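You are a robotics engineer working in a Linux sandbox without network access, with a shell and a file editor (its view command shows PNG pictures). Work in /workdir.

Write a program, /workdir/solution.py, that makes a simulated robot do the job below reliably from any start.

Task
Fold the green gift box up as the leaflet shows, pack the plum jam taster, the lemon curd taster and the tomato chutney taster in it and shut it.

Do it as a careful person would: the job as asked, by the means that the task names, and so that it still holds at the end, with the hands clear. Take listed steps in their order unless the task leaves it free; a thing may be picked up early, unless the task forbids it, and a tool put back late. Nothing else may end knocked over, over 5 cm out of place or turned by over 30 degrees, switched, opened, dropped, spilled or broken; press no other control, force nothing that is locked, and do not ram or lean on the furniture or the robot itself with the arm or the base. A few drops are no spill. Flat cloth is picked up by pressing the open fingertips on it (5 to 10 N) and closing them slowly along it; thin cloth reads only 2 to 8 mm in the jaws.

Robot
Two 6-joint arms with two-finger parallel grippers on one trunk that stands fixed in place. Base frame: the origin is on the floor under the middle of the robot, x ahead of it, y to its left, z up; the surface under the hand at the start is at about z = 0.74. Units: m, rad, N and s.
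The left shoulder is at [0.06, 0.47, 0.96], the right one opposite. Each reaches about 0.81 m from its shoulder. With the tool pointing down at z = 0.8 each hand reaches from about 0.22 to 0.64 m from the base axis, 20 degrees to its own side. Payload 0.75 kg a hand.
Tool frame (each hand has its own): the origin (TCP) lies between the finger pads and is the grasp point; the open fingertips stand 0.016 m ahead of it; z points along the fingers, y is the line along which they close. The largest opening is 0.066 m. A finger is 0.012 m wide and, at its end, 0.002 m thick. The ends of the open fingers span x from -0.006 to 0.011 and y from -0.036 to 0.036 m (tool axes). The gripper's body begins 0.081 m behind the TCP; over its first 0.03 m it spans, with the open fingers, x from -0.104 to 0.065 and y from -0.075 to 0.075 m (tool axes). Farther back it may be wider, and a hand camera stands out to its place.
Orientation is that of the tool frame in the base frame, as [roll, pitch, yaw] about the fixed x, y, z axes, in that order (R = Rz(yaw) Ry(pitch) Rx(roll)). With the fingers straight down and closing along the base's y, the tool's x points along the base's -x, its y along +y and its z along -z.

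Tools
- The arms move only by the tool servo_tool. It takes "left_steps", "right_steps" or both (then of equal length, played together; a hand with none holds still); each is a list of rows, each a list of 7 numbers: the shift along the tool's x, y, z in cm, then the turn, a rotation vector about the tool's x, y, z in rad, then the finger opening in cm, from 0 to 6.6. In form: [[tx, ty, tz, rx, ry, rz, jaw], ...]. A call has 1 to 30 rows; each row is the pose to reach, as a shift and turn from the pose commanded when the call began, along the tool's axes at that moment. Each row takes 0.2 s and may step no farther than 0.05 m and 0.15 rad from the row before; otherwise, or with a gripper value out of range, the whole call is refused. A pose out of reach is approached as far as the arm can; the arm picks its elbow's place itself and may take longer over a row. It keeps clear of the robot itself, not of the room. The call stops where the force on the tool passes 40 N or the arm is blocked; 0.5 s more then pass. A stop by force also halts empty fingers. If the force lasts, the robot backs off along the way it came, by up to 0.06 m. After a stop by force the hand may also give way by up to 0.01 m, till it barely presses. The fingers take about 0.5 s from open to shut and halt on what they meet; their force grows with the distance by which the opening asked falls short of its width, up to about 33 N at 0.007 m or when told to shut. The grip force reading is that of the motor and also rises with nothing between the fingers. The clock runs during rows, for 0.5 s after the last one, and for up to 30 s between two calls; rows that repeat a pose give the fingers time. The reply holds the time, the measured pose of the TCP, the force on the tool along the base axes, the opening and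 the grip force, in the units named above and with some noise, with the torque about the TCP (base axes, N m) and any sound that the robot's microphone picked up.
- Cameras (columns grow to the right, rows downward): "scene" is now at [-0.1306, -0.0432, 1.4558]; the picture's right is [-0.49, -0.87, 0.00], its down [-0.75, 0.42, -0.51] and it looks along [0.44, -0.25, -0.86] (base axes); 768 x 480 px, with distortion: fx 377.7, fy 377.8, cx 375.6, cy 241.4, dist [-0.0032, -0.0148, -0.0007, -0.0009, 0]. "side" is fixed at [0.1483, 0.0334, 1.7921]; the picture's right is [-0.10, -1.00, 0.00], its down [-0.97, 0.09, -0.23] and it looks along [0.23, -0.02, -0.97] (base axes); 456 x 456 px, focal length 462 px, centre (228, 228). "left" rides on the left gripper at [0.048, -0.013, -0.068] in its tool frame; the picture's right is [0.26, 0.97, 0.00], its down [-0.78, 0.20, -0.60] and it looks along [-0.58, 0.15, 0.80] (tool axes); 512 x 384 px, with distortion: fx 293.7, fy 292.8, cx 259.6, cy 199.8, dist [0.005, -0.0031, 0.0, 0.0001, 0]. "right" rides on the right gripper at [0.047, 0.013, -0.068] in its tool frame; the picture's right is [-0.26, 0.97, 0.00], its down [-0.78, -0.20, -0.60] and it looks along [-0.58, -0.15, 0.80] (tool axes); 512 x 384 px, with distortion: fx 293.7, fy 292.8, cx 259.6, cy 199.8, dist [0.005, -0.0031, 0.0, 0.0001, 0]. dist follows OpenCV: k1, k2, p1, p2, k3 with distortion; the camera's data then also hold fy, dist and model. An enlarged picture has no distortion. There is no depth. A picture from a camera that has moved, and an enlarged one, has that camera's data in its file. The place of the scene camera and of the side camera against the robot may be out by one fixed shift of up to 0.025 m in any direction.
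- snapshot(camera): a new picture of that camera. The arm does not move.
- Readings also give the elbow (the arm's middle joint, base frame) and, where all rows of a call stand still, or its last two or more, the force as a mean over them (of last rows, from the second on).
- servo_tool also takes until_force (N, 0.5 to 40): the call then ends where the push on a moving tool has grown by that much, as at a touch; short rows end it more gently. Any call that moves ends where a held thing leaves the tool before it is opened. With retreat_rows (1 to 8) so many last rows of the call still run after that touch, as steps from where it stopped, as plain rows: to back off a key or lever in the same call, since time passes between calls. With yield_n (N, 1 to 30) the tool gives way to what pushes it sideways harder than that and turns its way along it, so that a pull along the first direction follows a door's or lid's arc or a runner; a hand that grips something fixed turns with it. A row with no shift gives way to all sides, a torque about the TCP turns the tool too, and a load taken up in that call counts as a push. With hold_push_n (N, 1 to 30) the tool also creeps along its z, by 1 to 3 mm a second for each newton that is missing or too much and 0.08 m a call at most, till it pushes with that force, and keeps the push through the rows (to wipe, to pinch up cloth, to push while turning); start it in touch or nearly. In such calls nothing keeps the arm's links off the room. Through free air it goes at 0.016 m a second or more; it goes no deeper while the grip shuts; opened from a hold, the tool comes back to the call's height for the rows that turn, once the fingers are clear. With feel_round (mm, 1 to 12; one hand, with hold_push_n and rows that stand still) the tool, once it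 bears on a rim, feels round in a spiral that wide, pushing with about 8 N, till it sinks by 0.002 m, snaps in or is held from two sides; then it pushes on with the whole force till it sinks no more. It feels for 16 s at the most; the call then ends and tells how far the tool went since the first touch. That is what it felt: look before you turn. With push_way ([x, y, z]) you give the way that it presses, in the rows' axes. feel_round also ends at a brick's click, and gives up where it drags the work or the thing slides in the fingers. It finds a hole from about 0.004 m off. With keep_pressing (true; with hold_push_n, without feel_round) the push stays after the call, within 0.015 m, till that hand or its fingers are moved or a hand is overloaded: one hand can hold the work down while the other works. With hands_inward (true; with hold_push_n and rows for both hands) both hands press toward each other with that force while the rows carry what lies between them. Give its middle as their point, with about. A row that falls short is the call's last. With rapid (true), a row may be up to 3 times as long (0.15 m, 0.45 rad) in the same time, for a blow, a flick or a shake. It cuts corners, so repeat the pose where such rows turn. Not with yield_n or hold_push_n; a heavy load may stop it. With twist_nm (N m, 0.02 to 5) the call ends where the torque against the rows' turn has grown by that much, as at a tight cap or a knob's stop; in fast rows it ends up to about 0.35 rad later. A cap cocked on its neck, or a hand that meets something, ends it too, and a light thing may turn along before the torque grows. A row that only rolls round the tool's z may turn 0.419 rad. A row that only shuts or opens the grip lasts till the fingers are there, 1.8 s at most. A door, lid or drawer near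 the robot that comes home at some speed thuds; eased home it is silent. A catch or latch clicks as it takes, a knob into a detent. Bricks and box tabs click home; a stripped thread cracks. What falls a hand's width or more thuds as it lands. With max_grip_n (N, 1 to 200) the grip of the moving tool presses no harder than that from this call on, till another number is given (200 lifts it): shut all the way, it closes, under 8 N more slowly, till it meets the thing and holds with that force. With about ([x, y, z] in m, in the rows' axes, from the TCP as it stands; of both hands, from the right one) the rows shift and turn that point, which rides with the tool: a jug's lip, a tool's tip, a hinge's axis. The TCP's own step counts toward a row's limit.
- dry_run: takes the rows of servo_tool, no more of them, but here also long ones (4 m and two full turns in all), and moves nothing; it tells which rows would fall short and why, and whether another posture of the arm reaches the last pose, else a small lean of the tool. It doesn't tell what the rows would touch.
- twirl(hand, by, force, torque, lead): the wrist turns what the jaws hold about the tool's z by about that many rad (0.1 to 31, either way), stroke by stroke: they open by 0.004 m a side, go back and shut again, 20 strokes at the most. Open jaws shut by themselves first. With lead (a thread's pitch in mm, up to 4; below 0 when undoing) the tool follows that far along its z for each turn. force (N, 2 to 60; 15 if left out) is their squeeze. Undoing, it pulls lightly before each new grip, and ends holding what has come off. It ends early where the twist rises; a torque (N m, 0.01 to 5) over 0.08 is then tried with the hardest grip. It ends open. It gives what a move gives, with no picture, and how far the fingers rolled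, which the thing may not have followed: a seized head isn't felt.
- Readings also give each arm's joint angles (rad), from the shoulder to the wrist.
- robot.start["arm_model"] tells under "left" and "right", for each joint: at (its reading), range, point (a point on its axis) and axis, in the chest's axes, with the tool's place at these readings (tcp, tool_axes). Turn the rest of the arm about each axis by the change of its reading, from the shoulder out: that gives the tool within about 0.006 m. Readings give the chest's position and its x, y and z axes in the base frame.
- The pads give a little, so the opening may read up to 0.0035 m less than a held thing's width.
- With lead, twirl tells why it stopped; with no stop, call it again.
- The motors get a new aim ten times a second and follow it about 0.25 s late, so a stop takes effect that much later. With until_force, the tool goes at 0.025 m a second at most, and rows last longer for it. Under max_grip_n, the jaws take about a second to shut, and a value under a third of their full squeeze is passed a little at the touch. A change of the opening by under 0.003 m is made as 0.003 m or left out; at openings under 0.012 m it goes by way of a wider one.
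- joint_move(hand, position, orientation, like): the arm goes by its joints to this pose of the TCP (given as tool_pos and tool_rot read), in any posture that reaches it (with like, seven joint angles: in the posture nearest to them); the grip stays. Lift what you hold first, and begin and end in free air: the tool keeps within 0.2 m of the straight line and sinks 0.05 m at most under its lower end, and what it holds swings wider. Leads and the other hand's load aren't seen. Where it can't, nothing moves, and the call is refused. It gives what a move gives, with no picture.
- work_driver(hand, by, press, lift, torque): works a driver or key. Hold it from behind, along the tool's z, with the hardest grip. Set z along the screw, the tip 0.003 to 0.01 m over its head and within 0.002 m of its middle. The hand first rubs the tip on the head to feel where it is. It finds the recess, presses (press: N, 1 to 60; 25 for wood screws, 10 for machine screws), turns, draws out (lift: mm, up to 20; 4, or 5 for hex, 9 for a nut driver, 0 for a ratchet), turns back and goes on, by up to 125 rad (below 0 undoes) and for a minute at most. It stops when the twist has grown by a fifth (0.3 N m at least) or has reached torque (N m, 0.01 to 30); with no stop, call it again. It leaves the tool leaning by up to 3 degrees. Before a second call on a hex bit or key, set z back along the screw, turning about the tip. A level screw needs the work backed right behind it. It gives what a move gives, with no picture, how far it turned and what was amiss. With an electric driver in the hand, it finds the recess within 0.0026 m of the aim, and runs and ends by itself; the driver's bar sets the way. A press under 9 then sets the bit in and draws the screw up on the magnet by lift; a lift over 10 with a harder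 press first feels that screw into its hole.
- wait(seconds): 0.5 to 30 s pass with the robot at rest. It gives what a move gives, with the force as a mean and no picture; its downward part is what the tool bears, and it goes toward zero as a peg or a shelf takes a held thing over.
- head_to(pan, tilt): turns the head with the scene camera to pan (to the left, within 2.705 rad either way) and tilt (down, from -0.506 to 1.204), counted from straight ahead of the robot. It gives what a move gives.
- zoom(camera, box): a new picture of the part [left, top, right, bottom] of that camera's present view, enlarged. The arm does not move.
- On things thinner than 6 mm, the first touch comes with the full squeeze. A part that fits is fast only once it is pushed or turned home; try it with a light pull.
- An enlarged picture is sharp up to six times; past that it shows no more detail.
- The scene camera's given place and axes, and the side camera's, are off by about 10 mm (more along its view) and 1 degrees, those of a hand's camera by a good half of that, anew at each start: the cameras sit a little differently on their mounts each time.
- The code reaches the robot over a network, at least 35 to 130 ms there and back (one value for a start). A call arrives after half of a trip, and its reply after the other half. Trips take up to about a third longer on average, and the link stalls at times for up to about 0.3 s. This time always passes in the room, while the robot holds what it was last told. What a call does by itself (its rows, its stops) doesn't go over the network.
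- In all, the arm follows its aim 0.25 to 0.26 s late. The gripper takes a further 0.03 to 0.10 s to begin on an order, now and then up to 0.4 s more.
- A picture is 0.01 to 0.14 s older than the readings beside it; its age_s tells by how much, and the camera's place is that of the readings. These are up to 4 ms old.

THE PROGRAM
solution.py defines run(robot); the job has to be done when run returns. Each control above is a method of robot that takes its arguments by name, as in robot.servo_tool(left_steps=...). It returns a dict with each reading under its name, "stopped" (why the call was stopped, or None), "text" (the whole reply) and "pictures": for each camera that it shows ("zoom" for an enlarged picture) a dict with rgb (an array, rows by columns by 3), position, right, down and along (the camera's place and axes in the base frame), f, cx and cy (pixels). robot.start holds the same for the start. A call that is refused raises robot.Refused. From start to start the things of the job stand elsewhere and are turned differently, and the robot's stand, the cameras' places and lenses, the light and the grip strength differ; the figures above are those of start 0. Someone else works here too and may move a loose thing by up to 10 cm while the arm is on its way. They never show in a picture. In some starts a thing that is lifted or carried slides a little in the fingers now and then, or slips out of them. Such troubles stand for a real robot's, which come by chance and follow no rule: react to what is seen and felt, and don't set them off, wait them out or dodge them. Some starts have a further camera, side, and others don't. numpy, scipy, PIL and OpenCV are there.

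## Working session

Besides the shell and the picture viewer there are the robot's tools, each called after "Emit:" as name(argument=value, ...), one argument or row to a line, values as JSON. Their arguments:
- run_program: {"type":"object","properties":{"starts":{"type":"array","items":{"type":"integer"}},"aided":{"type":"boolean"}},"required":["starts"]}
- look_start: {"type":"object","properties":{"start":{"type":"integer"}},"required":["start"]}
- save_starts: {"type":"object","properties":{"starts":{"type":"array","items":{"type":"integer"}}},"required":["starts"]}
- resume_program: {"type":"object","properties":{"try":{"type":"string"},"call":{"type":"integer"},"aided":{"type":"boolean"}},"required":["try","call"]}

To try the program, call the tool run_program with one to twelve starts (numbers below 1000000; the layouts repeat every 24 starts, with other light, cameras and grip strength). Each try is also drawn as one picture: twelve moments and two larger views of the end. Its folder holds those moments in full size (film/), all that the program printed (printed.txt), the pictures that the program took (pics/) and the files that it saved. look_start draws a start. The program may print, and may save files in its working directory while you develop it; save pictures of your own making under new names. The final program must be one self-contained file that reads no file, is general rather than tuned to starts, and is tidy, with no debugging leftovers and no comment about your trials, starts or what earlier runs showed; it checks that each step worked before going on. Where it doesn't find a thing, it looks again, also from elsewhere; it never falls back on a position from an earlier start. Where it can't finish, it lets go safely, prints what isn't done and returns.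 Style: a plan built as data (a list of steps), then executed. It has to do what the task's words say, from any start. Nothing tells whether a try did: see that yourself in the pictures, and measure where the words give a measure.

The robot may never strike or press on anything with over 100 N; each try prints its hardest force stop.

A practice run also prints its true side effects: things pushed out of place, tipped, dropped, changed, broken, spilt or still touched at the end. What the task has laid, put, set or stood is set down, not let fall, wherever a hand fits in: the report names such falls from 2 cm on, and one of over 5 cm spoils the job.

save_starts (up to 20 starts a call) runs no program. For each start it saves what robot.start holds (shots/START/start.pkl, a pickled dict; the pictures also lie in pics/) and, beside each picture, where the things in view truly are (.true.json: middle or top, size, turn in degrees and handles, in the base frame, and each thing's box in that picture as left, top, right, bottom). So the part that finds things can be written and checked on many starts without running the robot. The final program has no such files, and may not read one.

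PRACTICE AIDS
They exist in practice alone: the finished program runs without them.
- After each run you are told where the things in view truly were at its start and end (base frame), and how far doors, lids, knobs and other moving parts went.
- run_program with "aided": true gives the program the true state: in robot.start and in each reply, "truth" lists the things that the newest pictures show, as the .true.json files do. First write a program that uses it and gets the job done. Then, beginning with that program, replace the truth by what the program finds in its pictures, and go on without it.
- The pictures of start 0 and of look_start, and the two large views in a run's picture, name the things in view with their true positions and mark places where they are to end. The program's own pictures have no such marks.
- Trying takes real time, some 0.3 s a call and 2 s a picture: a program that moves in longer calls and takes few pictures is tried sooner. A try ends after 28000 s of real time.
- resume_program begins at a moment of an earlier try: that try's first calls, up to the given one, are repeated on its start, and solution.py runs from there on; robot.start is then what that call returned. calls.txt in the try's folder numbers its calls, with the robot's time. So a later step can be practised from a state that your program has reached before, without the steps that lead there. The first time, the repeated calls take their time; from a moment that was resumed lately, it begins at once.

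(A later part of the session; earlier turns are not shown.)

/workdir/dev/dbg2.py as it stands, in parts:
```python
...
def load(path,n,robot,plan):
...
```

Emit:
run_program(
  starts=[120,122,124,125,126,127,128,137,138,139,140,142],
)

```text
start 120: the program ran to its end; ended at 1498 s after 990 calls; force stops 0; side effects: none; picture: runs/107_start120/film.png
truly, at the start (base frame, m): green gift box middle [0.322, 0.047, 0.741], turned -105.0 degrees; plum jam taster middle [0.404, -0.336, 0.764], turned 13.0 degrees; green gift box inside top [0.326, 0.046, 0.743], turned -105.0 degrees; lemon curd taster middle [0.39, -0.275, 0.764], turned 13.0 degrees; tomato chutney taster middle [0.376, -0.213, 0.764], turned 13.0 degrees; green gift box front wall middle [0.236, 0.069, 0.741], turned to 0.0 degrees (shut 90.0, open 0.0); green gift box right outer wall middle [0.29, -0.075, 0.741], turned to -0.0 degrees (shut 90.0, open 0.0); green gift box right front ear middle [0.208, -0.042, 0.741], turned to -0.0 degrees (shut 90.0, open 0.0); green gift box right wall top middle [0.281, -0.11, 0.741], turned to 0.0 degrees (shut 90.0, open 0.0); green gift box back wall middle [0.408, 0.024, 0.741], turned to -0.0 degrees (shut 90.0, open 0.0); green gift box right back ear middle [0.377, -0.087, 0.741], turned to 0.0 degrees (shut 90.0, open 0.0); green gift box right inner wall middle [0.272, -0.144, 0.741], turned to 0.0 degrees (shut 90.0, open 0.0); green gift box left front ear middle [0.266, 0.18, 0.741], turned to -0.0 degrees (shut 90.0, open 0.0); green gift box left outer wall middle [0.354, 0.169, 0.741], turned to -0.0 degrees (shut 90.0, open 0.0); green gift box left back ear middle [0.436, 0.136, 0.741], turned to 0.0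 degrees (shut 90.0, open 0.0); green gift box lid middle [0.493, 0.002, 0.741], turned to -0.0 degrees (shut 90.0, open 0.0)
truly, at the end (base frame, m): green gift box middle [0.342, 0.099, 0.741], turned -89.0 degrees; plum jam taster middle [0.375, 0.105, 0.762], turned 81.0 degrees; green gift box inside top [0.346, 0.099, 0.743], turned -89.0 degrees; lemon curd taster middle [0.333, 0.13, 0.762], turned 67.0 degrees; tomato chutney taster middle [0.351, 0.067, 0.762], turned 18.0 degrees; taster tray middle [0.39, -0.275, 0.746], turned 13.0 degrees; green gift box left wall top middle [0.34, 0.189, 0.807], turned to 88.9 degrees (shut 90.0, open 0.0); green gift box left outer wall middle [0.34, 0.192, 0.774], turned to 89.6 degrees (shut 90.0, open 0.0); green gift box left front ear middle [0.308, 0.188, 0.773], turned to 89.5 degrees (shut 90.0, open 0.0); green gift box left inner wall middle [0.34, 0.185, 0.775], turned to 90.5 degrees (shut 90.0, open 0.0); green gift box left lid wing middle [0.341, 0.178, 0.781], turned to 96.8 degrees (shut 90.0, open 0.0); green gift box left back ear middle [0.371, 0.19, 0.772], turned to 89.6 degrees (shut 90.0, open 0.0)
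truly, parts that move: green gift box front wall turns from 90 (shut) to 0 (open) degrees: 0 at the start, 0 to 147.4 on the way, 89.3 at the end; green gift box right outer wall turns from 90 (shut) to 0 (open) degrees: -0 at the start, -0 to 90.5 on the way, 89.6 at the end; green gift box right front ear turns from 90 (shut) to 0 (open) degrees: -0 at the start, -29.1 to 155 on the way, 89.5 at the end; green gift box right wall top turns from 90 (shut) to 0 (open) degrees: 0 at the start, 0 to 99.5 on the way, 93.3 at the end; green gift box back wall turns from 90 (shut) to 0 (open) degrees: -0 at the start, -0 to 131.8 on the way, 91 at the end; green gift box right back ear turns from 90 (shut) to 0 (open) degrees: 0 at the start, 0 to 145.5 on the way, 89.5 at the end; green gift box right inner wall turns from 90 (shut) to 0 (open) degrees: 0 at the start, -0.2 to 109 on the way, 86 at the end; green gift box left front ear turns from 90 (shut) to 0 (open) degrees: -0 at the start, -29.6 to 158.8 on the way, 89.5 at the end
The box is packed and shut.

start 122: the program ran to its end; ended at 1508 s after 966 calls; force stops 0; side effects: none; picture: runs/107_start122/film.png
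truly, at the start (base frame, m): green gift box middle [0.369, -0.008, 0.741], turned -120.0 degrees; plum jam taster middle [0.401, -0.341, 0.764], turned 73.0 degrees; green gift box inside top [0.373, -0.01, 0.743], turned -120.0 degrees; lemon curd taster middle [0.341, -0.323, 0.764], turned 73.0 degrees; tomato chutney taster middle [0.28, -0.305, 0.764], turned 73.0 degrees; taster tray middle [0.341, -0.323, 0.746], turned 73.0 degrees; green gift box front wall middle [0.292, 0.036, 0.741], turned to 0.0 degrees (shut 90.0, open 0.0); green gift box right front ear middle [0.236, -0.065, 0.741], turned to -0.0 degrees (shut 90.0, open 0.0); green gift box right outer wall middle [0.306, -0.118, 0.741], turned to -0.0 degrees (shut 90.0, open 0.0); green gift box left front ear middle [0.35, 0.135, 0.741], turned to -0.0 degrees (shut 90.0, open 0.0); green gift box right wall top middle [0.288, -0.149, 0.741], turned to 0.0 degrees (shut 90.0, open 0.0); green gift box left outer wall middle [0.432, 0.101, 0.741], turned to -0.0 degrees (shut 90.0, open 0.0); green gift box back wall middle [0.446, -0.053, 0.741], turned to -0.0 degrees (shut 90.0, open 0.0); green gift box right back ear middle [0.388, -0.152, 0.741], turned to 0.0 degrees (shut 90.0, open 0.0); green gift box right inner wall middle [0.271, -0.179, 0.741], turned to 0.0 degrees (shut 90.0, open 0.0); green gift box left wall top middle [0.45, 0.132, 0.741], turned to 0.0 degrees (shut 90.0, open 0.0)
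truly, at the end (base frame, m): green gift box middle [0.337, 0.098, 0.741], turned -90.0 degrees; plum jam taster middle [0.365, 0.098, 0.762], turned 84.0 degrees; green gift box inside top [0.341, 0.098, 0.743], turned -90.0 degrees; tomato chutney taster middle [0.326, 0.067, 0.762], turned 130.0 degrees; taster tray middle [0.341, -0.323, 0.746], turned 73.0 degrees; green gift box left wall top middle [0.336, 0.188, 0.807], turned to 87.5 degrees (shut 90.0, open 0.0); green gift box left outer wall middle [0.336, 0.192, 0.774], turned to 89.6 degrees (shut 90.0, open 0.0); green gift box left front ear middle [0.305, 0.188, 0.773], turned to 89.5 degrees (shut 90.0, open 0.0); green gift box left inner wall middle [0.336, 0.184, 0.775], turned to 91.8 degrees (shut 90.0, open 0.0); green gift box left lid wing middle [0.337, 0.177, 0.781], turned to 96.9 degrees (shut 90.0, open 0.0); green gift box left back ear middle [0.367, 0.188, 0.772], turned to 89.5 degrees (shut 90.0, open 0.0)
truly, parts that move: green gift box front wall turns from 90 (shut) to 0 (open) degrees: 0 at the start, 0 to 146.6 on the way, 89.3 at the end; green gift box right front ear turns from 90 (shut) to 0 (open) degrees: -0 at the start, -27.9 to 157.9 on the way, 89.8 at the end; green gift box right outer wall turns from 90 (shut) to 0 (open) degrees: -0 at the start, -0 to 90.5 on the way, 89.6 at the end; green gift box left front ear turns from 90 (shut) to 0 (open) degrees: -0 at the start, -27.9 to 162.9 on the way, 89.5 at the end; green gift box right wall top turns from 90 (shut) to 0 (open) degrees: 0 at the start, 0 to 99.1 on the way, 87.9 at the end; green gift box left outer wall turns from 90 (shut) to 0 (open) degrees: -0 at the start, -0 to 90.5 on the way, 89.6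 at the end; green gift box back wall turns from 90 (shut) to 0 (open) degrees: -0 at the start, -0 to 132.3 on the way, 91.1 at the end; green gift box right back ear turns from 90 (shut) to 0 (open) degrees: 0 at the start, 0 to 149.5 on the way, 89.5 at the end
The box is packed and shut.

start 124: the program ran to its end; ended at 1667 s after 1093 calls; force stops 0; side effects: none; picture: runs/107_start124/film.png
truly, at the start (base frame, m): green gift box middle [0.352, 0.186, 0.741], turned -84.0 degrees; plum jam taster middle [0.379, -0.187, 0.764], turned -140.0 degrees; green gift box inside top [0.356, 0.187, 0.743], turned -84.0 degrees; lemon curd taster middle [0.42, -0.236, 0.764], turned -140.0 degrees; tomato chutney taster middle [0.46, -0.284, 0.764], turned -140.0 degrees; taster tray middle [0.42, -0.236, 0.746], turned -140.0 degrees; green gift box right outer wall middle [0.364, 0.061, 0.741], turned to -0.0 degrees (shut 90.0, open 0.0); green gift box right front ear middle [0.276, 0.063, 0.741], turned to -0.0 degrees (shut 90.0, open 0.0); green gift box front wall middle [0.264, 0.178, 0.741], turned to 0.0 degrees (shut 90.0, open 0.0); green gift box right wall top middle [0.368, 0.025, 0.741], turned to 0.0 degrees (shut 90.0, open 0.0); green gift box right back ear middle [0.451, 0.081, 0.741], turned to 0.0 degrees (shut 90.0, open 0.0); green gift box right inner wall middle [0.371, -0.01, 0.741], turned to 0.0 degrees (shut 90.0, open 0.0); green gift box back wall middle [0.441, 0.195, 0.741], turned to -0.0 degrees (shut 90.0, open 0.0); green gift box left front ear middle [0.253, 0.292, 0.741], turned to -0.0 degrees (shut 90.0, open 0.0); green gift box left outer wall middle [0.339, 0.312, 0.741], turned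 to -0.0 degrees (shut 90.0, open 0.0); green gift box right lid wing middle [0.538, 0.098, 0.741], turned to 0.0 degrees (shut 90.0, open 0.0)
truly, at the end (base frame, m): green gift box middle [0.339, 0.1, 0.741], turned -91.0 degrees; plum jam taster middle [0.364, 0.1, 0.762], turned -146.0 degrees; green gift box inside top [0.343, 0.1, 0.743], turned -91.0 degrees; lemon curd taster middle [0.323, 0.131, 0.762], turned -145.0 degrees; tomato chutney taster middle [0.321, 0.069, 0.762], turned -135.0 degrees; green gift box left wall top middle [0.34, 0.191, 0.806], turned to 91.9 degrees (shut 90.0, open 0.0); green gift box left outer wall middle [0.34, 0.194, 0.774], turned to 89.6 degrees (shut 90.0, open 0.0); green gift box left front ear middle [0.308, 0.191, 0.773], turned to 89.5 degrees (shut 90.0, open 0.0); green gift box left inner wall middle [0.34, 0.187, 0.774], turned to 87.4 degrees (shut 90.0, open 0.0); green gift box left lid wing middle [0.34, 0.179, 0.781], turned to 98.7 degrees (shut 90.0, open 0.0); green gift box left back ear middle [0.37, 0.19, 0.772], turned to 89.5 degrees (shut 90.0, open 0.0); taster tray middle [0.42, -0.236, 0.746], turned -140.0 degrees
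truly, parts that move: green gift box right outer wall turns from 90 (shut) to 0 (open) degrees: -0 at the start, -0 to 90.4 on the way, 89.6 at the end; green gift box right front ear turns from 90 (shut) to 0 (open) degrees: -0 at the start, -30.7 to 158.1 on the way, 89.5 at the end; green gift box front wall turns from 90 (shut) to 0 (open) degrees: 0 at the start, 0 to 147.7 on the way, 89.4 at the end; green gift box right wall top turns from 90 (shut) to 0 (open) degrees: 0 at the start, -0.2 to 99.5 on the way, 93.4 at the end; green gift box right back ear turns from 90 (shut) to 0 (open) degrees: 0 at the start, 0 to 141.9 on the way, 89.5 at the end; green gift box right inner wall turns from 90 (shut) to 0 (open) degrees: 0 at the start, -0.2 to 100.1 on the way, 85.9 at the end; green gift box back wall turns from 90 (shut) to 0 (open) degrees: -0 at the start, -0 to 130.5 on the way, 91 at the end; green gift box left front ear turns from 90 (shut) to 0 (open) degrees: -0 at the start, -31 to 158.8 on the way, 89.5 at the end
Could not lift the rim of the right side wall: the right inner crease stands at -9 degrees, the right top crease stands at 8 degrees, the right outer crease stands at 0 degrees.
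Could not pack the plum jam: a move was stopped in row 7 (right hand): the held thing left the tool; the commanded pose is now the measured one.
The box is packed and shut.

start 125: the program ran to its end; ended at 1465 s after 984 calls; force stops 0; side effects: none; picture: runs/107_start125/film.png
truly, at the start (base frame, m): green gift box middle [0.329, 0.187, 0.741], turned -66.0 degrees; plum jam taster middle [0.514, -0.2, 0.764], turned 92.0 degrees; green gift box inside top [0.333, 0.188, 0.743], turned -66.0 degrees; lemon curd taster middle [0.451, -0.202, 0.764], turned 92.0 degrees; tomato chutney taster middle [0.388, -0.204, 0.764], turned 92.0 degrees; green gift box right outer wall middle [0.381, 0.072, 0.741], turned to -0.0 degrees (shut 90.0, open 0.0); green gift box front wall middle [0.248, 0.15, 0.741], turned to 0.0 degrees (shut 90.0, open 0.0); green gift box right front ear middle [0.296, 0.046, 0.741], turned to -0.0 degrees (shut 90.0, open 0.0); green gift box right wall top middle [0.396, 0.039, 0.741], turned to 0.0 degrees (shut 90.0, open 0.0); green gift box back wall middle [0.41, 0.223, 0.741], turned to -0.0 degrees (shut 90.0, open 0.0); green gift box right back ear middle [0.456, 0.118, 0.741], turned to 0.0 degrees (shut 90.0, open 0.0); green gift box right inner wall middle [0.41, 0.007, 0.741], turned to 0.0 degrees (shut 90.0, open 0.0); green gift box left outer wall middle [0.277, 0.302, 0.741], turned to -0.0 degrees (shut 90.0, open 0.0); green gift box left front ear middle [0.202, 0.255, 0.741], turned to -0.0 degrees (shut 90.0, open 0.0); taster tray middle [0.451, -0.202, 0.746], turned 92.0 degrees; green gift box left back ear middle [0.362, 0.328, 0.741], turned to 0.0 degrees (shut 90.0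, open 0.0)
truly, at the end (base frame, m): green gift box middle [0.344, 0.096, 0.741], turned -90.0 degrees; plum jam taster middle [0.376, 0.098, 0.762], turned 94.0 degrees; green gift box inside top [0.348, 0.096, 0.743], turned -90.0 degrees; lemon curd taster middle [0.333, 0.123, 0.762], turned 87.0 degrees; tomato chutney taster middle [0.342, 0.064, 0.762], turned 89.0 degrees; green gift box left wall top middle [0.345, 0.186, 0.807], turned to 84.1 degrees (shut 90.0, open 0.0); green gift box left outer wall middle [0.345, 0.189, 0.774], turned to 89.6 degrees (shut 90.0, open 0.0); green gift box left front ear middle [0.313, 0.186, 0.773], turned to 89.5 degrees (shut 90.0, open 0.0); green gift box left inner wall middle [0.345, 0.182, 0.775], turned to 95.2 degrees (shut 90.0, open 0.0); green gift box left lid wing middle [0.346, 0.175, 0.782], turned to 97.7 degrees (shut 90.0, open 0.0); green gift box left back ear middle [0.376, 0.186, 0.772], turned to 89.5 degrees (shut 90.0, open 0.0)
truly, parts that move: green gift box right outer wall turns from 90 (shut) to 0 (open) degrees: -0 at the start, -0 to 90.5 on the way, 89.6 at the end; green gift box front wall turns from 90 (shut) to 0 (open) degrees: 0 at the start, 0 to 147.4 on the way, 89.3 at the end; green gift box right front ear turns from 90 (shut) to 0 (open) degrees: -0 at the start, -29.2 to 161.5 on the way, 89.6 at the end; green gift box right wall top turns from 90 (shut) to 0 (open) degrees: 0 at the start, 0 to 98.3 on the way, 93.3 at the end; green gift box back wall turns from 90 (shut) to 0 (open) degrees: -0 at the start, -0 to 134 on the way, 91 at the end; green gift box right back ear turns from 90 (shut) to 0 (open) degrees: 0 at the start, 0 to 147.6 on the way, 89.5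 at the end; green gift box right inner wall turns from 90 (shut) to 0 (open) degrees: 0 at the start, -0.2 to 99 on the way, 86.1 at the end; green gift box left outer wall turns from 90 (shut) to 0 (open) degrees: -0 at the start, -0 to 90.5 on the way, 89.6 at the end
The box is packed and shut.

start 126: the program ran to its end; ended at 1460 s after 973 calls; force stops 0; side effects: none; picture: runs/107_start126/film.png
truly, at the start (base frame, m): green gift box middle [0.403, 0.189, 0.741], turned -62.0 degrees; plum jam taster middle [0.619, -0.212, 0.764], turned 63.0 degrees; green gift box inside top [0.406, 0.191, 0.743], turned -62.0 degrees; lemon curd taster middle [0.563, -0.183, 0.764], turned 63.0 degrees; tomato chutney taster middle [0.507, -0.154, 0.764], turned 63.0 degrees; green gift box front wall middle [0.324, 0.148, 0.741], turned to 0.0 degrees (shut 90.0, open 0.0); green gift box right front ear middle [0.379, 0.046, 0.741], turned to -0.0 degrees (shut 90.0, open 0.0); green gift box left front ear middle [0.272, 0.25, 0.741], turned to -0.0 degrees (shut 90.0, open 0.0); green gift box right outer wall middle [0.462, 0.078, 0.741], turned to -0.0 degrees (shut 90.0, open 0.0); green gift box left outer wall middle [0.344, 0.3, 0.741], turned to -0.0 degrees (shut 90.0, open 0.0); green gift box right wall top middle [0.478, 0.046, 0.741], turned to 0.0 degrees (shut 90.0, open 0.0); green gift box back wall middle [0.482, 0.231, 0.741], turned to -0.0 degrees (shut 90.0, open 0.0); green gift box left wall top middle [0.327, 0.332, 0.741], turned to 0.0 degrees (shut 90.0, open 0.0); green gift box right inner wall middle [0.495, 0.015, 0.741], turned to 0.0 degrees (shut 90.0, open 0.0); green gift box right back ear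 middle [0.534, 0.128, 0.741], turned to 0.0 degrees (shut 90.0, open 0.0); green gift box left back ear middle [0.427, 0.332, 0.741], turned to 0.0 degrees (shut 90.0, open 0.0)
truly, at the end (base frame, m): green gift box middle [0.341, 0.095, 0.741], turned -90.0 degrees; plum jam taster middle [0.368, 0.099, 0.762], turned 73.0 degrees; green gift box inside top [0.345, 0.096, 0.743], turned -90.0 degrees; lemon curd taster middle [0.324, 0.126, 0.762], turned 64.0 degrees; tomato chutney taster middle [0.334, 0.063, 0.762], turned 64.0 degrees; green gift box left wall top middle [0.34, 0.186, 0.807], turned to 83.3 degrees (shut 90.0, open 0.0); green gift box left outer wall middle [0.34, 0.189, 0.774], turned to 89.6 degrees (shut 90.0, open 0.0); green gift box left front ear middle [0.308, 0.185, 0.773], turned to 89.5 degrees (shut 90.0, open 0.0); green gift box left inner wall middle [0.34, 0.182, 0.775], turned to 96.0 degrees (shut 90.0, open 0.0); green gift box left lid wing middle [0.341, 0.174, 0.782], turned to 99.1 degrees (shut 90.0, open 0.0); green gift box left back ear middle [0.371, 0.186, 0.772], turned to 89.5 degrees (shut 90.0, open 0.0)
truly, parts that move: green gift box front wall turns from 90 (shut) to 0 (open) degrees: 0 at the start, 0 to 145.8 on the way, 89.5 at the end; green gift box right front ear turns from 90 (shut) to 0 (open) degrees: -0 at the start, -25.9 to 160.5 on the way, 89.5 at the end; green gift box left front ear turns from 90 (shut) to 0 (open) degrees: -0 at the start, -26.3 to 158.7 on the way, 89.5 at the end; green gift box right outer wall turns from 90 (shut) to 0 (open) degrees: -0 at the start, -0 to 90.8 on the way, 89.6 at the end; green gift box left outer wall turns from 90 (shut) to 0 (open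) degrees: -0 at the start, -0 to 90.4 on the way, 89.6 at the end; green gift box right wall top turns from 90 (shut) to 0 (open) degrees: 0 at the start, 0 to 98.1 on the way, 88.8 at the end; green gift box back wall turns from 90 (shut) to 0 (open) degrees: -0 at the start, -0 to 133 on the way, 90.9 at the end; green gift box left wall top turns from 90 (shut) to 0 (open) degrees: 0 at the start, -0.1 to 99.4 on the way, 83.3 at the end
The box is packed and shut.

start 127: the program ran to its end; ended at 1452 s after 940 calls; force stops 0; side effects: none; picture: runs/107_start127/film.png
truly, at the start (base frame, m): green gift box middle [0.297, 0.111, 0.741], turned -80.0 degrees; plum jam taster middle [0.414, -0.169, 0.764], turned 160.0 degrees; green gift box inside top [0.301, 0.112, 0.743], turned -80.0 degrees; lemon curd taster middle [0.392, -0.228, 0.764], turned 160.0 degrees; tomato chutney taster middle [0.371, -0.287, 0.764], turned 160.0 degrees; green gift box back wall middle [0.385, 0.127, 0.741], turned to -0.0 degrees (shut 90.0, open 0.0); green gift box right back ear middle [0.404, 0.014, 0.741], turned to 0.0 degrees (shut 90.0, open 0.0); green gift box right outer wall middle [0.319, -0.013, 0.741], turned to -0.0 degrees (shut 90.0, open 0.0); green gift box right wall top middle [0.326, -0.048, 0.741], turned to 0.0 degrees (shut 90.0, open 0.0); green gift box front wall middle [0.21, 0.096, 0.741], turned to 0.0 degrees (shut 90.0, open 0.0); green gift box right front ear middle [0.231, -0.017, 0.741], turned to -0.0 degrees (shut 90.0, open 0.0); green gift box right lid wing middle [0.49, 0.038, 0.741], turned to 0.0 degrees (shut 90.0, open 0.0); green gift box lid middle [0.471, 0.142, 0.741], turned to -0.0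 degrees (shut 90.0, open 0.0); green gift box right inner wall middle [0.332, -0.083, 0.741], turned to 0.0 degrees (shut 90.0, open 0.0); green gift box left back ear middle [0.363, 0.24, 0.741], turned to 0.0 degrees (shut 90.0, open 0.0); green gift box left outer wall middle [0.275, 0.235, 0.741], turned to -0.0 degrees (shut 90.0, open 0.0)
truly, at the end (base frame, m): green gift box middle [0.34, 0.097, 0.741], turned -90.0 degrees; green gift box inside top [0.344, 0.097, 0.743], turned -90.0 degrees; lemon curd taster middle [0.328, 0.129, 0.762], turned -153.0 degrees; tomato chutney taster middle [0.344, 0.068, 0.762], turned 169.0 degrees; green gift box left wall top middle [0.34, 0.187, 0.807], turned to 88.1 degrees (shut 90.0, open 0.0); green gift box left outer wall middle [0.34, 0.19, 0.774], turned to 89.6 degrees (shut 90.0, open 0.0); green gift box left front ear middle [0.308, 0.187, 0.773], turned to 90.0 degrees (shut 90.0, open 0.0); taster tray middle [0.392, -0.228, 0.746], turned 160.0 degrees; green gift box left inner wall middle [0.34, 0.183, 0.775], turned to 91.2 degrees (shut 90.0, open 0.0); green gift box left lid wing middle [0.34, 0.176, 0.781], turned to 96.7 degrees (shut 90.0, open 0.0); green gift box left back ear middle [0.37, 0.187, 0.772], turned to 89.8 degrees (shut 90.0, open 0.0)
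truly, parts that move: green gift box back wall turns from 90 (shut) to 0 (open) degrees: -0 at the start, -0 to 132.1 on the way, 91.1 at the end; green gift box right back ear turns from 90 (shut) to 0 (open) degrees: 0 at the start, 0 to 149.2 on the way, 89.5 at the end; green gift box right outer wall turns from 90 (shut) to 0 (open) degrees: -0 at the start, -0 to 90.4 on the way, 89.6 at the end; green gift box right wall top turns from 90 (shut) to 0 (open) degrees: 0 at the start, 0 to 98.4 on the way, 93.5 at the end; green gift box front wall turns from 90 (shut) to 0 (open) degrees: 0 at the start, 0 to 146.6 on the way, 89.3 at the end; green gift box right front ear turns from 90 (shut) to 0 (open) degrees: -0 at the start, -27.9 to 157.8 on the way, 89.7 at the end; green gift box right lid wing turns from 90 (shut) to 0 (open) degrees: 0 at the start, -1 to 172 on the way, 97.9 at the end; green gift box lid turns from 90 (shut) to 0 (open) degrees: -0 at the start, -3.2 to 90.3 on the way, 90.3 at the end
The box is packed and shut.

start 128: the program ran to its end; ended at 1529 s after 988 calls; force stops 1, the hardest at 40 N; side effects: none; picture: runs/107_start128/film.png
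truly, at the start (base frame, m): green gift box middle [0.367, 0.019, 0.741], turned -128.0 degrees; plum jam taster middle [0.309, -0.282, 0.764], turned -131.0 degrees; green gift box inside top [0.37, 0.016, 0.743], turned -128.0 degrees; lemon curd taster middle [0.357, -0.322, 0.764], turned -131.0 degrees; tomato chutney taster middle [0.405, -0.363, 0.764], turned -131.0 degrees; green gift box right front ear middle [0.227, -0.017, 0.741], turned to -0.0 degrees (shut 90.0, open 0.0); green gift box right outer wall middle [0.289, -0.08, 0.741], turned to -0.0 degrees (shut 90.0, open 0.0); green gift box right wall top middle [0.266, -0.108, 0.741], turned to 0.0 degrees (shut 90.0, open 0.0); green gift box front wall middle [0.298, 0.074, 0.741], turned to 0.0 degrees (shut 90.0, open 0.0); green gift box right inner wall middle [0.245, -0.136, 0.741], turned to 0.0 degrees (shut 90.0, open 0.0); green gift box right back ear middle [0.364, -0.126, 0.741], turned to 0.0 degrees (shut 90.0, open 0.0); green gift box back wall middle [0.437, -0.037, 0.741], turned to -0.0 degrees (shut 90.0, open 0.0); green gift box left front ear middle [0.37, 0.163, 0.741], turned to -0.0 degrees (shut 90.0, open 0.0); green gift box left outer wall middle [0.445, 0.118, 0.741], turned to -0.0 degrees (shut 90.0, open 0.0); green gift box right lid wing middle [0.44, -0.174, 0.741], turned to 0.0 degrees (shut 90.0, open 0.0); green gift box lid middle [0.505, -0.091, 0.741], turned to -0.0 degrees (shut 90.0, open 0.0)
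truly, at the end (base frame, m): green gift box middle [0.339, 0.099, 0.741], turned -90.0 degrees; plum jam taster middle [0.365, 0.099, 0.762], turned -75.0 degrees; green gift box inside top [0.343, 0.099, 0.743], turned -90.0 degrees; lemon curd taster middle [0.323, 0.129, 0.762], turned -126.0 degrees; tomato chutney taster middle [0.332, 0.065, 0.762], turned -113.0 degrees; taster tray middle [0.357, -0.322, 0.746], turned -131.0 degrees; green gift box left wall top middle [0.339, 0.189, 0.806], turned to 90.6 degrees (shut 90.0, open 0.0); green gift box left outer wall middle [0.339, 0.192, 0.774], turned to 89.6 degrees (shut 90.0, open 0.0); green gift box left front ear middle [0.307, 0.189, 0.773], turned to 89.5 degrees (shut 90.0, open 0.0); green gift box left inner wall middle [0.339, 0.185, 0.774], turned to 88.8 degrees (shut 90.0, open 0.0); green gift box left lid wing middle [0.34, 0.177, 0.781], turned to 98.0 degrees (shut 90.0, open 0.0); green gift box left back ear middle [0.37, 0.189, 0.772], turned to 89.5 degrees (shut 90.0, open 0.0)
truly, parts that move: green gift box right front ear turns from 90 (shut) to 0 (open) degrees: -0 at the start, -27.9 to 155.8 on the way, 89.5 at the end; green gift box right outer wall turns from 90 (shut) to 0 (open) degrees: -0 at the start, -0 to 90.4 on the way, 89.6 at the end; green gift box right wall top turns from 90 (shut) to 0 (open) degrees: 0 at the start, 0 to 99.4 on the way, 93.7 at the end; green gift box front wall turns from 90 (shut) to 0 (open) degrees: 0 at the start, 0 to 147.1 on the way, 89.4 at the end; green gift box right inner wall turns from 90 (shut) to 0 (open) degrees: 0 at the start, -0.1 to 99.1 on the way, 85.7 at the end; green gift box right back ear turns from 90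 (shut) to 0 (open) degrees: 0 at the start, -0.1 to 147.7 on the way, 89.5 at the end; green gift box back wall turns from 90 (shut) to 0 (open) degrees: -0 at the start, -0 to 133.9 on the way, 90.9 at the end; green gift box left front ear turns from 90 (shut) to 0 (open) degrees: -0 at the start, -28.3 to 159.2 on the way, 89.5 at the end
Could not raise the back wall: a move was stopped in row 8 (right hand): the force on the tool passed its limit at 40 N (the readings are from after the stop); the commanded pose is now the measured one.
The box is packed and shut.

start 137: the program ran to its end; ended at 1434 s after 953 calls; force stops 0; side effects: none; picture: runs/107_start137/film.png
truly, at the start (base frame, m): green gift box middle [0.381, 0.233, 0.741], turned -92.0 degrees; plum jam taster middle [0.49, -0.208, 0.764], turned 13.0 degrees; green gift box inside top [0.385, 0.233, 0.743], turned -92.0 degrees; lemon curd taster middle [0.476, -0.147, 0.764], turned 13.0 degrees; tomato chutney taster middle [0.461, -0.085, 0.764], turned 13.0 degrees; green gift box front wall middle [0.293, 0.237, 0.741], turned to 0.0 degrees (shut 90.0, open 0.0); green gift box right outer wall middle [0.376, 0.107, 0.741], turned to -0.0 degrees (shut 90.0, open 0.0); green gift box back wall middle [0.47, 0.23, 0.741], turned to -0.0 degrees (shut 90.0, open 0.0); green gift box right front ear middle [0.289, 0.122, 0.741], turned to -0.0 degrees (shut 90.0, open 0.0); green gift box right back ear middle [0.464, 0.115, 0.741], turned to 0.0 degrees (shut 90.0, open 0.0); green gift box right wall top middle [0.375, 0.072, 0.741], turned to 0.0 degrees (shut 90.0, open 0.0); green gift box left outer wall middle [0.386, 0.359, 0.741], turned to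 -0.0 degrees (shut 90.0, open 0.0); green gift box right inner wall middle [0.374, 0.036, 0.741], turned to 0.0 degrees (shut 90.0, open 0.0); green gift box left front ear middle [0.298, 0.352, 0.741], turned to -0.0 degrees (shut 90.0, open 0.0); green gift box left back ear middle [0.474, 0.345, 0.741], turned to 0.0 degrees (shut 90.0, open 0.0); green gift box lid middle [0.558, 0.226, 0.741], turned to -0.0 degrees (shut 90.0, open 0.0)
truly, at the end (base frame, m): green gift box middle [0.352, 0.1, 0.741], turned -90.0 degrees; plum jam taster middle [0.379, 0.102, 0.762], turned 74.0 degrees; green gift box inside top [0.356, 0.1, 0.743], turned -90.0 degrees; lemon curd taster middle [0.337, 0.131, 0.762], turned 66.0 degrees; tomato chutney taster middle [0.348, 0.068, 0.762], turned 5.0 degrees; green gift box left wall top middle [0.352, 0.19, 0.806], turned to 91.3 degrees (shut 90.0, open 0.0); green gift box left outer wall middle [0.352, 0.193, 0.774], turned to 89.6 degrees (shut 90.0, open 0.0); green gift box left front ear middle [0.32, 0.19, 0.773], turned to 89.5 degrees (shut 90.0, open 0.0); green gift box left inner wall middle [0.352, 0.186, 0.774], turned to 88.1 degrees (shut 90.0, open 0.0); green gift box left lid wing middle [0.353, 0.179, 0.781], turned to 97.6 degrees (shut 90.0, open 0.0); green gift box left back ear middle [0.383, 0.19, 0.772], turned to 89.5 degrees (shut 90.0, open 0.0)
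truly, parts that move: green gift box front wall turns from 90 (shut) to 0 (open) degrees: 0 at the start, 0 to 145.9 on the way, 89.4 at the end; green gift box right outer wall turns from 90 (shut) to 0 (open) degrees: -0 at the start, -0 to 90.4 on the way, 89.6 at the end; green gift box back wall turns from 90 (shut) to 0 (open) degrees: -0 at the start, -0 to 132.3 on the way, 91 at the end; green gift box right front ear turns from 90 (shut) to 0 (open) degrees: -0 at the start, -26.2 to 157.5 on the way, 89.5 at the end; green gift box right back ear turns from 90 (shut) to 0 (open) degrees: 0 at the start, -1.8 to 150.2 on the way, 89.5 at the end; green gift box right wall top turns from 90 (shut) to 0 (open) degrees: 0 at the start, 0 to 99.6 on the way, 92.5 at the end; green gift box left outer wall turns from 90 (shut) to 0 (open) degrees: -0 at the start, -0 to 90.5 on the way, 89.6 at the end; green gift box right inner wall turns from 90 (shut) to 0 (open) degrees: 0 at the start, -0.2 to 99.1 on the way, 86.9 at the end
The box is packed and shut.

start 138: the program ran to its end; ended at 1565 s after 1076 calls; force stops 0; side effects: none; picture: runs/107_start138/film.png
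truly, at the start (base frame, m): green gift box middle [0.302, 0.093, 0.741], turned -77.0 degrees; plum jam taster middle [0.275, -0.29, 0.764], turned -102.0 degrees; green gift box inside top [0.306, 0.094, 0.743], turned -77.0 degrees; lemon curd taster middle [0.337, -0.302, 0.764], turned -102.0 degrees; tomato chutney taster middle [0.399, -0.315, 0.764], turned -102.0 degrees; taster tray middle [0.337, -0.302, 0.746], turned -102.0 degrees; green gift box right outer wall middle [0.331, -0.03, 0.741], turned to -0.0 degrees (shut 90.0, open 0.0); green gift box right inner wall middle [0.347, -0.099, 0.741], turned to 0.0 degrees (shut 90.0, open 0.0); green gift box right front ear middle [0.243, -0.039, 0.741], turned to -0.0 degrees (shut 90.0, open 0.0); green gift box front wall middle [0.216, 0.073, 0.741], turned to 0.0 degrees (shut 90.0, open 0.0); green gift box right wall top middle [0.339, -0.065, 0.741], turned to 0.0 degrees (shut 90.0, open 0.0); green gift box right back ear middle [0.414, 0.0, 0.741], turned to 0.0 degrees (shut 90.0, open 0.0); green gift box back wall middle [0.389, 0.113, 0.741], turned to -0.0 degrees (shut 90.0, open 0.0); green gift box left front ear middle [0.191, 0.185, 0.741], turned to -0.0 degrees (shut 90.0, open 0.0); green gift box left outer wall middle [0.274, 0.215, 0.741], turned to -0.0 degrees (shut 90.0, open 0.0); green gift box right lid wing middle [0.498, 0.029, 0.741], turned to 0.0 degrees (shut 90.0, open 0.0)
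truly, at the end (base frame, m): green gift box middle [0.34, 0.096, 0.741], turned -88.0 degrees; plum jam taster middle [0.369, 0.102, 0.762], turned -28.0 degrees; green gift box inside top [0.344, 0.097, 0.743], turned -88.0 degrees; lemon curd taster middle [0.325, 0.128, 0.762], turned -101.0 degrees; tomato chutney taster middle [0.328, 0.066, 0.762], turned -91.0 degrees; taster tray middle [0.337, -0.302, 0.746], turned -102.0 degrees; green gift box left wall top middle [0.337, 0.187, 0.807], turned to 86.1 degrees (shut 90.0, open 0.0); green gift box left outer wall middle [0.337, 0.19, 0.774], turned to 89.6 degrees (shut 90.0, open 0.0); green gift box left front ear middle [0.305, 0.185, 0.773], turned to 89.9 degrees (shut 90.0, open 0.0); green gift box left inner wall middle [0.337, 0.183, 0.775], turned to 93.2 degrees (shut 90.0, open 0.0); green gift box left back ear middle [0.368, 0.187, 0.772], turned to 90.0 degrees (shut 90.0, open 0.0); green gift box left lid wing middle [0.338, 0.176, 0.781], turned to 96.8 degrees (shut 90.0, open 0.0)
truly, parts that move: green gift box right outer wall turns from 90 (shut) to 0 (open) degrees: -0 at the start, -0 to 90.5 on the way, 89.6 at the end; green gift box right inner wall turns from 90 (shut) to 0 (open) degrees: 0 at the start, -0.2 to 100.3 on the way, 85.7 at the end; green gift box right front ear turns from 90 (shut) to 0 (open) degrees: -0 at the start, -24.6 to 161.7 on the way, 89.5 at the end; green gift box front wall turns from 90 (shut) to 0 (open) degrees: 0 at the start, 0 to 145.4 on the way, 89.3 at the end; green gift box right wall top turns from 90 (shut) to 0 (open) degrees: 0 at the start, 0 to 99.2 on the way, 93.7 at the end; green gift box right back ear turns from 90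 (shut) to 0 (open) degrees: 0 at the start, 0 to 144.8 on the way, 89.5 at the end; green gift box back wall turns from 90 (shut) to 0 (open) degrees: -0 at the start, -0 to 132.3 on the way, 91 at the end; green gift box left front ear turns from 90 (shut) to 0 (open) degrees: -0 at the start, -25.4 to 158.3 on the way, 89.9 at the end
The box is packed and shut.

start 139: the program ran to its end; ended at 1493 s after 934 calls; force stops 0; side effects: none; picture: runs/107_start139/film.png
truly, at the start (base frame, m): green gift box middle [0.388, 0.267, 0.741], turned -68.0 degrees; plum jam taster middle [0.338, -0.081, 0.764], turned -116.0 degrees; green gift box inside top [0.392, 0.269, 0.743], turned -68.0 degrees; lemon curd taster middle [0.395, -0.109, 0.764], turned -116.0 degrees; tomato chutney taster middle [0.452, -0.136, 0.764], turned -116.0 degrees; green gift box back wall middle [0.471, 0.3, 0.741], turned to -0.0 degrees (shut 90.0, open 0.0); green gift box front wall middle [0.306, 0.235, 0.741], turned to 0.0 degrees (shut 90.0, open 0.0); taster tray middle [0.395, -0.109, 0.746], turned -116.0 degrees; green gift box left outer wall middle [0.342, 0.385, 0.741], turned to -0.0 degrees (shut 90.0, open 0.0); green gift box right outer wall middle [0.435, 0.15, 0.741], turned to -0.0 degrees (shut 90.0, open 0.0); green gift box left back ear middle [0.427, 0.407, 0.741], turned to 0.0 degrees (shut 90.0, open 0.0); green gift box right back ear middle [0.512, 0.193, 0.741], turned to 0.0 degrees (shut 90.0, open 0.0); green gift box left front ear middle [0.264, 0.342, 0.741], turned to -0.0 degrees (shut 90.0, open 0.0); green gift box right front ear middle [0.349, 0.128, 0.741], turned to -0.0 degrees (shut 90.0, open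 0.0); green gift box left wall top middle [0.329, 0.418, 0.741], turned to 0.0 degrees (shut 90.0, open 0.0); green gift box lid middle [0.552, 0.332, 0.741], turned to -0.0 degrees (shut 90.0, open 0.0)
truly, at the end (base frame, m): green gift box middle [0.344, 0.097, 0.741], turned -89.0 degrees; plum jam taster middle [0.377, 0.1, 0.762], turned -141.0 degrees; green gift box inside top [0.348, 0.097, 0.743], turned -89.0 degrees; lemon curd taster middle [0.329, 0.127, 0.762], turned -130.0 degrees; green gift box left wall top middle [0.343, 0.188, 0.807], turned to 86.2 degrees (shut 90.0, open 0.0); green gift box left outer wall middle [0.343, 0.191, 0.774], turned to 89.6 degrees (shut 90.0, open 0.0); green gift box left front ear middle [0.312, 0.187, 0.773], turned to 89.6 degrees (shut 90.0, open 0.0); green gift box left inner wall middle [0.343, 0.184, 0.775], turned to 93.2 degrees (shut 90.0, open 0.0); green gift box left lid wing middle [0.344, 0.177, 0.781], turned to 96.2 degrees (shut 90.0, open 0.0); green gift box left back ear middle [0.374, 0.188, 0.772], turned to 89.5 degrees (shut 90.0, open 0.0)
truly, parts that move: green gift box back wall turns from 90 (shut) to 0 (open) degrees: -0 at the start, -0 to 132.4 on the way, 91 at the end; green gift box front wall turns from 90 (shut) to 0 (open) degrees: 0 at the start, 0 to 148.1 on the way, 89.4 at the end; green gift box left outer wall turns from 90 (shut) to 0 (open) degrees: -0 at the start, -0 to 90.4 on the way, 89.6 at the end; green gift box right outer wall turns from 90 (shut) to 0 (open) degrees: -0 at the start, -0 to 90.4 on the way, 89.6 at the end; green gift box left back ear turns from 90 (shut) to 0 (open) degrees: 0 at the start, -2.3 to 154.2 on the way, 89.5 at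 the end; green gift box right back ear turns from 90 (shut) to 0 (open) degrees: 0 at the start, 0 to 149.8 on the way, 89.5 at the end; green gift box left front ear turns from 90 (shut) to 0 (open) degrees: -0 at the start, -32.6 to 172 on the way, 89.6 at the end; green gift box right front ear turns from 90 (shut) to 0 (open) degrees: -0 at the start, -32.3 to 157.9 on the way, 89.5 at the end
The box is packed and shut.

start 140: the program ran to its end; ended at 1627 s after 1044 calls; force stops 0; side effects: none; picture: runs/107_start140/film.png
truly, at the start (base frame, m): green gift box middle [0.32, 0.133, 0.741], turned -72.0 degrees; plum jam taster middle [0.407, -0.294, 0.764], turned 71.0 degrees; green gift box inside top [0.323, 0.134, 0.743], turned -72.0 degrees; lemon curd taster middle [0.347, -0.274, 0.764], turned 71.0 degrees; tomato chutney taster middle [0.287, -0.254, 0.764], turned 71.0 degrees; taster tray middle [0.347, -0.274, 0.746], turned 71.0 degrees; green gift box right outer wall middle [0.359, 0.013, 0.741], turned to -0.0 degrees (shut 90.0, open 0.0); green gift box back wall middle [0.404, 0.161, 0.741], turned to -0.0 degrees (shut 90.0, open 0.0); green gift box right back ear middle [0.439, 0.051, 0.741], turned to 0.0 degrees (shut 90.0, open 0.0); green gift box front wall middle [0.235, 0.106, 0.741], turned to 0.0 degrees (shut 90.0, open 0.0); green gift box right wall top middle [0.37, -0.021, 0.741], turned to 0.0 degrees (shut 90.0, open 0.0); green gift box right front ear middle [0.272, -0.003, 0.741], turned to -0.0 degrees (shut 90.0, open 0.0); green gift box right inner wall middle [0.381, -0.054, 0.741], turned to 0.0 degrees (shut 90.0, open 0.0); green gift box left outer wall middle [0.28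, 0.253, 0.741], turned to -0.0 degrees (shut 90.0, open 0.0); green gift box lid middle [0.487, 0.188, 0.741], turned to -0.0 degrees (shut 90.0, open 0.0); green gift box left back ear middle [0.367, 0.27, 0.741], turned to 0.0 degrees (shut 90.0, open 0.0)
truly, at the end (base frame, m): green gift box middle [0.343, 0.1, 0.741], turned -90.0 degrees; plum jam taster middle [0.376, 0.105, 0.762], turned 80.0 degrees; green gift box inside top [0.347, 0.1, 0.743], turned -90.0 degrees; lemon curd taster middle [0.331, 0.128, 0.762], turned 69.0 degrees; tomato chutney taster middle [0.345, 0.069, 0.762], turned 137.0 degrees; taster tray middle [0.347, -0.274, 0.746], turned 72.0 degrees; green gift box left wall top middle [0.342, 0.19, 0.807], turned to 83.9 degrees (shut 90.0, open 0.0); green gift box left outer wall middle [0.342, 0.193, 0.774], turned to 89.6 degrees (shut 90.0, open 0.0); green gift box left front ear middle [0.31, 0.189, 0.773], turned to 89.8 degrees (shut 90.0, open 0.0); green gift box left inner wall middle [0.342, 0.186, 0.775], turned to 95.4 degrees (shut 90.0, open 0.0); green gift box left lid wing middle [0.343, 0.179, 0.782], turned to 96.8 degrees (shut 90.0, open 0.0); green gift box left back ear middle [0.373, 0.19, 0.772], turned to 89.9 degrees (shut 90.0, open 0.0)
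truly, parts that move: green gift box right outer wall turns from 90 (shut) to 0 (open) degrees: -0 at the start, -0 to 90.4 on the way, 89.6 at the end; green gift box back wall turns from 90 (shut) to 0 (open) degrees: -0 at the start, -0 to 132.5 on the way, 91 at the end; green gift box right back ear turns from 90 (shut) to 0 (open) degrees: 0 at the start, 0 to 144.5 on the way, 89.5 at the end; green gift box front wall turns from 90 (shut) to 0 (open) degrees: 0 at the start, 0 to 146.6 on the way, 89.3 at the end; green gift box right wall top turns from 90 (shut) to 0 (open) degrees: 0 at the start, -1 to 99.7 on the way, 93.6 at the end; green gift box right front ear turns from 90 (shut) to 0 (open) degrees: -0 at the start, -27.9 to 156.6 on the way, 89.5 at the end; green gift box right inner wall turns from 90 (shut) to 0 (open) degrees: 0 at the start, -0.1 to 108.1 on the way, 85.8 at the end; green gift box left outer wall turns from 90 (shut) to 0 (open) degrees: -0 at the start, -0 to 90.5 on the way, 89.6 at the end
Could not lift the rim of the right side wall: the right inner crease stands at -9 degrees, the right top crease stands at 8 degrees, the right outer crease stands at 1 degrees.
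The box is packed and shut.

start 142: the program ran to its end; ended at 1519 s after 985 calls; force stops 0; side effects: none; picture: runs/107_start142/film.png
truly, at the start (base frame, m): green gift box middle [0.342, 0.209, 0.741], turned -84.0 degrees; plum jam taster middle [0.454, -0.212, 0.764], turned 102.0 degrees; green gift box inside top [0.346, 0.209, 0.743], turned -84.0 degrees; lemon curd taster middle [0.393, -0.226, 0.764], turned 102.0 degrees; tomato chutney taster middle [0.331, -0.239, 0.764], turned 102.0 degrees; green gift box right back ear middle [0.441, 0.104, 0.741], turned to 0.0 degrees (shut 90.0, open 0.0); green gift box right outer wall middle [0.355, 0.084, 0.741], turned to -0.0 degrees (shut 90.0, open 0.0); taster tray middle [0.393, -0.226, 0.746], turned 102.0 degrees; green gift box right wall top middle [0.358, 0.048, 0.741], turned to 0.0 degrees (shut 90.0, open 0.0); green gift box back wall middle [0.43, 0.218, 0.741], turned to -0.0 degrees (shut 90.0, open 0.0); green gift box right inner wall middle [0.362, 0.013, 0.741], turned to 0.0 degrees (shut 90.0, open 0.0); green gift box right front ear middle [0.266, 0.086, 0.741], turned to -0.0 degrees (shut 90.0, open 0.0); green gift box right lid wing middle [0.528, 0.122, 0.741], turned to 0.0 degrees (shut 90.0, open 0.0); green gift box front wall middle [0.253, 0.2, 0.741], turned to 0.0 degrees (shut 90.0, open 0.0); green gift box lid middle [0.517, 0.227, 0.741], turned to -0.0 degrees (shut 90.0, open 0.0); green gift box left back ear middle [0.417, 0.332, 0.741], turned to 0.0 degrees (shut 90.0, open 0.0)
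truly, at the end (base frame, m): green gift box middle [0.334, 0.103, 0.741], turned -89.0 degrees; plum jam taster middle [0.366, 0.108, 0.762], turned 106.0 degrees; green gift box inside top [0.338, 0.103, 0.743], turned -89.0 degrees; lemon curd taster middle [0.322, 0.132, 0.762], turned 100.0 degrees; tomato chutney taster middle [0.34, 0.071, 0.762], turned 106.0 degrees; green gift box left wall top middle [0.332, 0.193, 0.807], turned to 88.6 degrees (shut 90.0, open 0.0); green gift box left outer wall middle [0.332, 0.196, 0.774], turned to 89.6 degrees (shut 90.0, open 0.0); green gift box left front ear middle [0.3, 0.192, 0.773], turned to 89.5 degrees (shut 90.0, open 0.0); green gift box left inner wall middle [0.332, 0.189, 0.775], turned to 90.8 degrees (shut 90.0, open 0.0); green gift box left back ear middle [0.363, 0.193, 0.772], turned to 89.5 degrees (shut 90.0, open 0.0); green gift box left lid wing middle [0.333, 0.181, 0.782], turned to 98.2 degrees (shut 90.0, open 0.0); taster tray middle [0.393, -0.226, 0.746], turned 103.0 degrees
truly, parts that move: green gift box right back ear turns from 90 (shut) to 0 (open) degrees: 0 at the start, 0 to 148.6 on the way, 89.5 at the end; green gift box right outer wall turns from 90 (shut) to 0 (open) degrees: -0 at the start, -0 to 90.7 on the way, 89.6 at the end; green gift box right wall top turns from 90 (shut) to 0 (open) degrees: 0 at the start, 0 to 97.8 on the way, 93.5 at the end; green gift box back wall turns from 90 (shut) to 0 (open) degrees: -0 at the start, -0 to 131.5 on the way, 91.1 at the end; green gift box right inner wall turns from 90 (shut) to 0 (open) degrees: 0 at the start, -0.2 to 109.3 on the way, 85.8 at the end; green gift box right front ear turns from 90 (shut)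 to 0 (open) degrees: -0 at the start, -23.9 to 155.8 on the way, 89.6 at the end; green gift box right lid wing turns from 90 (shut) to 0 (open) degrees: 0 at the start, -1.1 to 166.7 on the way, 99.2 at the end; green gift box front wall turns from 90 (shut) to 0 (open) degrees: 0 at the start, 0 to 145 on the way, 89.3 at the end
Could not lift the left back ear: the left back ear crease stands at 0 degrees, the back crease stands at -0 degrees.
The box is packed and shut.
```

```bash
cd /workdir && cat > dev/ends.py <<'E'
import glob,cv2,numpy as np,re,sys,json
run=sys.argv[1]; num=lambda p:int(re.findall(r'\d+',p.split('/')[-1])[0])
tiles=[]
for d in sorted(glob.glob(f'/workdir/runs/{run}_start*'),key=lambda p:int(p.split('start')[-1])):
    zs=sorted(glob.glob(d+'/pics/*_zoom.png'),key=num)
    def crop(f):
        j=json.load(open(f[:-4]+'.json')); im=cv2.imread(f); p=np.array([0.34,0.1,0.79])-j['position']
        z=p@j['along']; c=(j['cx']+j['f']*(p@j['right'])/z, j['cy']+j['f']*(p@j['down'])/z); s=j['f']/z*0.26/260
        im=cv2.warpAffine(im,np.float32([[s,0,c[0]-130*s],[0,s,c[1]-105*s]]),(260,210),flags=cv2.WARP_INVERSE_MAP|cv2.INTER_AREA)
        return np.clip(255*(im/255.)**0.6,0,255).astype(np.uint8)
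    t=np.hstack([crop(zs[int(sys.argv[2])]),crop(zs[-1])]); cv2.putText(t,d.split('start')[-1],(5,20),0,0.7,(0,0,255),2); tiles.append(t)
while len(tiles)%3: tiles.append(0*tiles[0])
cv2.imwrite('/workdir/dev/ends.png',np.vstack([np.hstack(tiles[i:i+3]) for i in range(0,len(tiles),3)]))
E
python3 dev/ends.py 107 -7; cmp solution.py runs/107_start120/solution.py && echo same
```

```text
same
```

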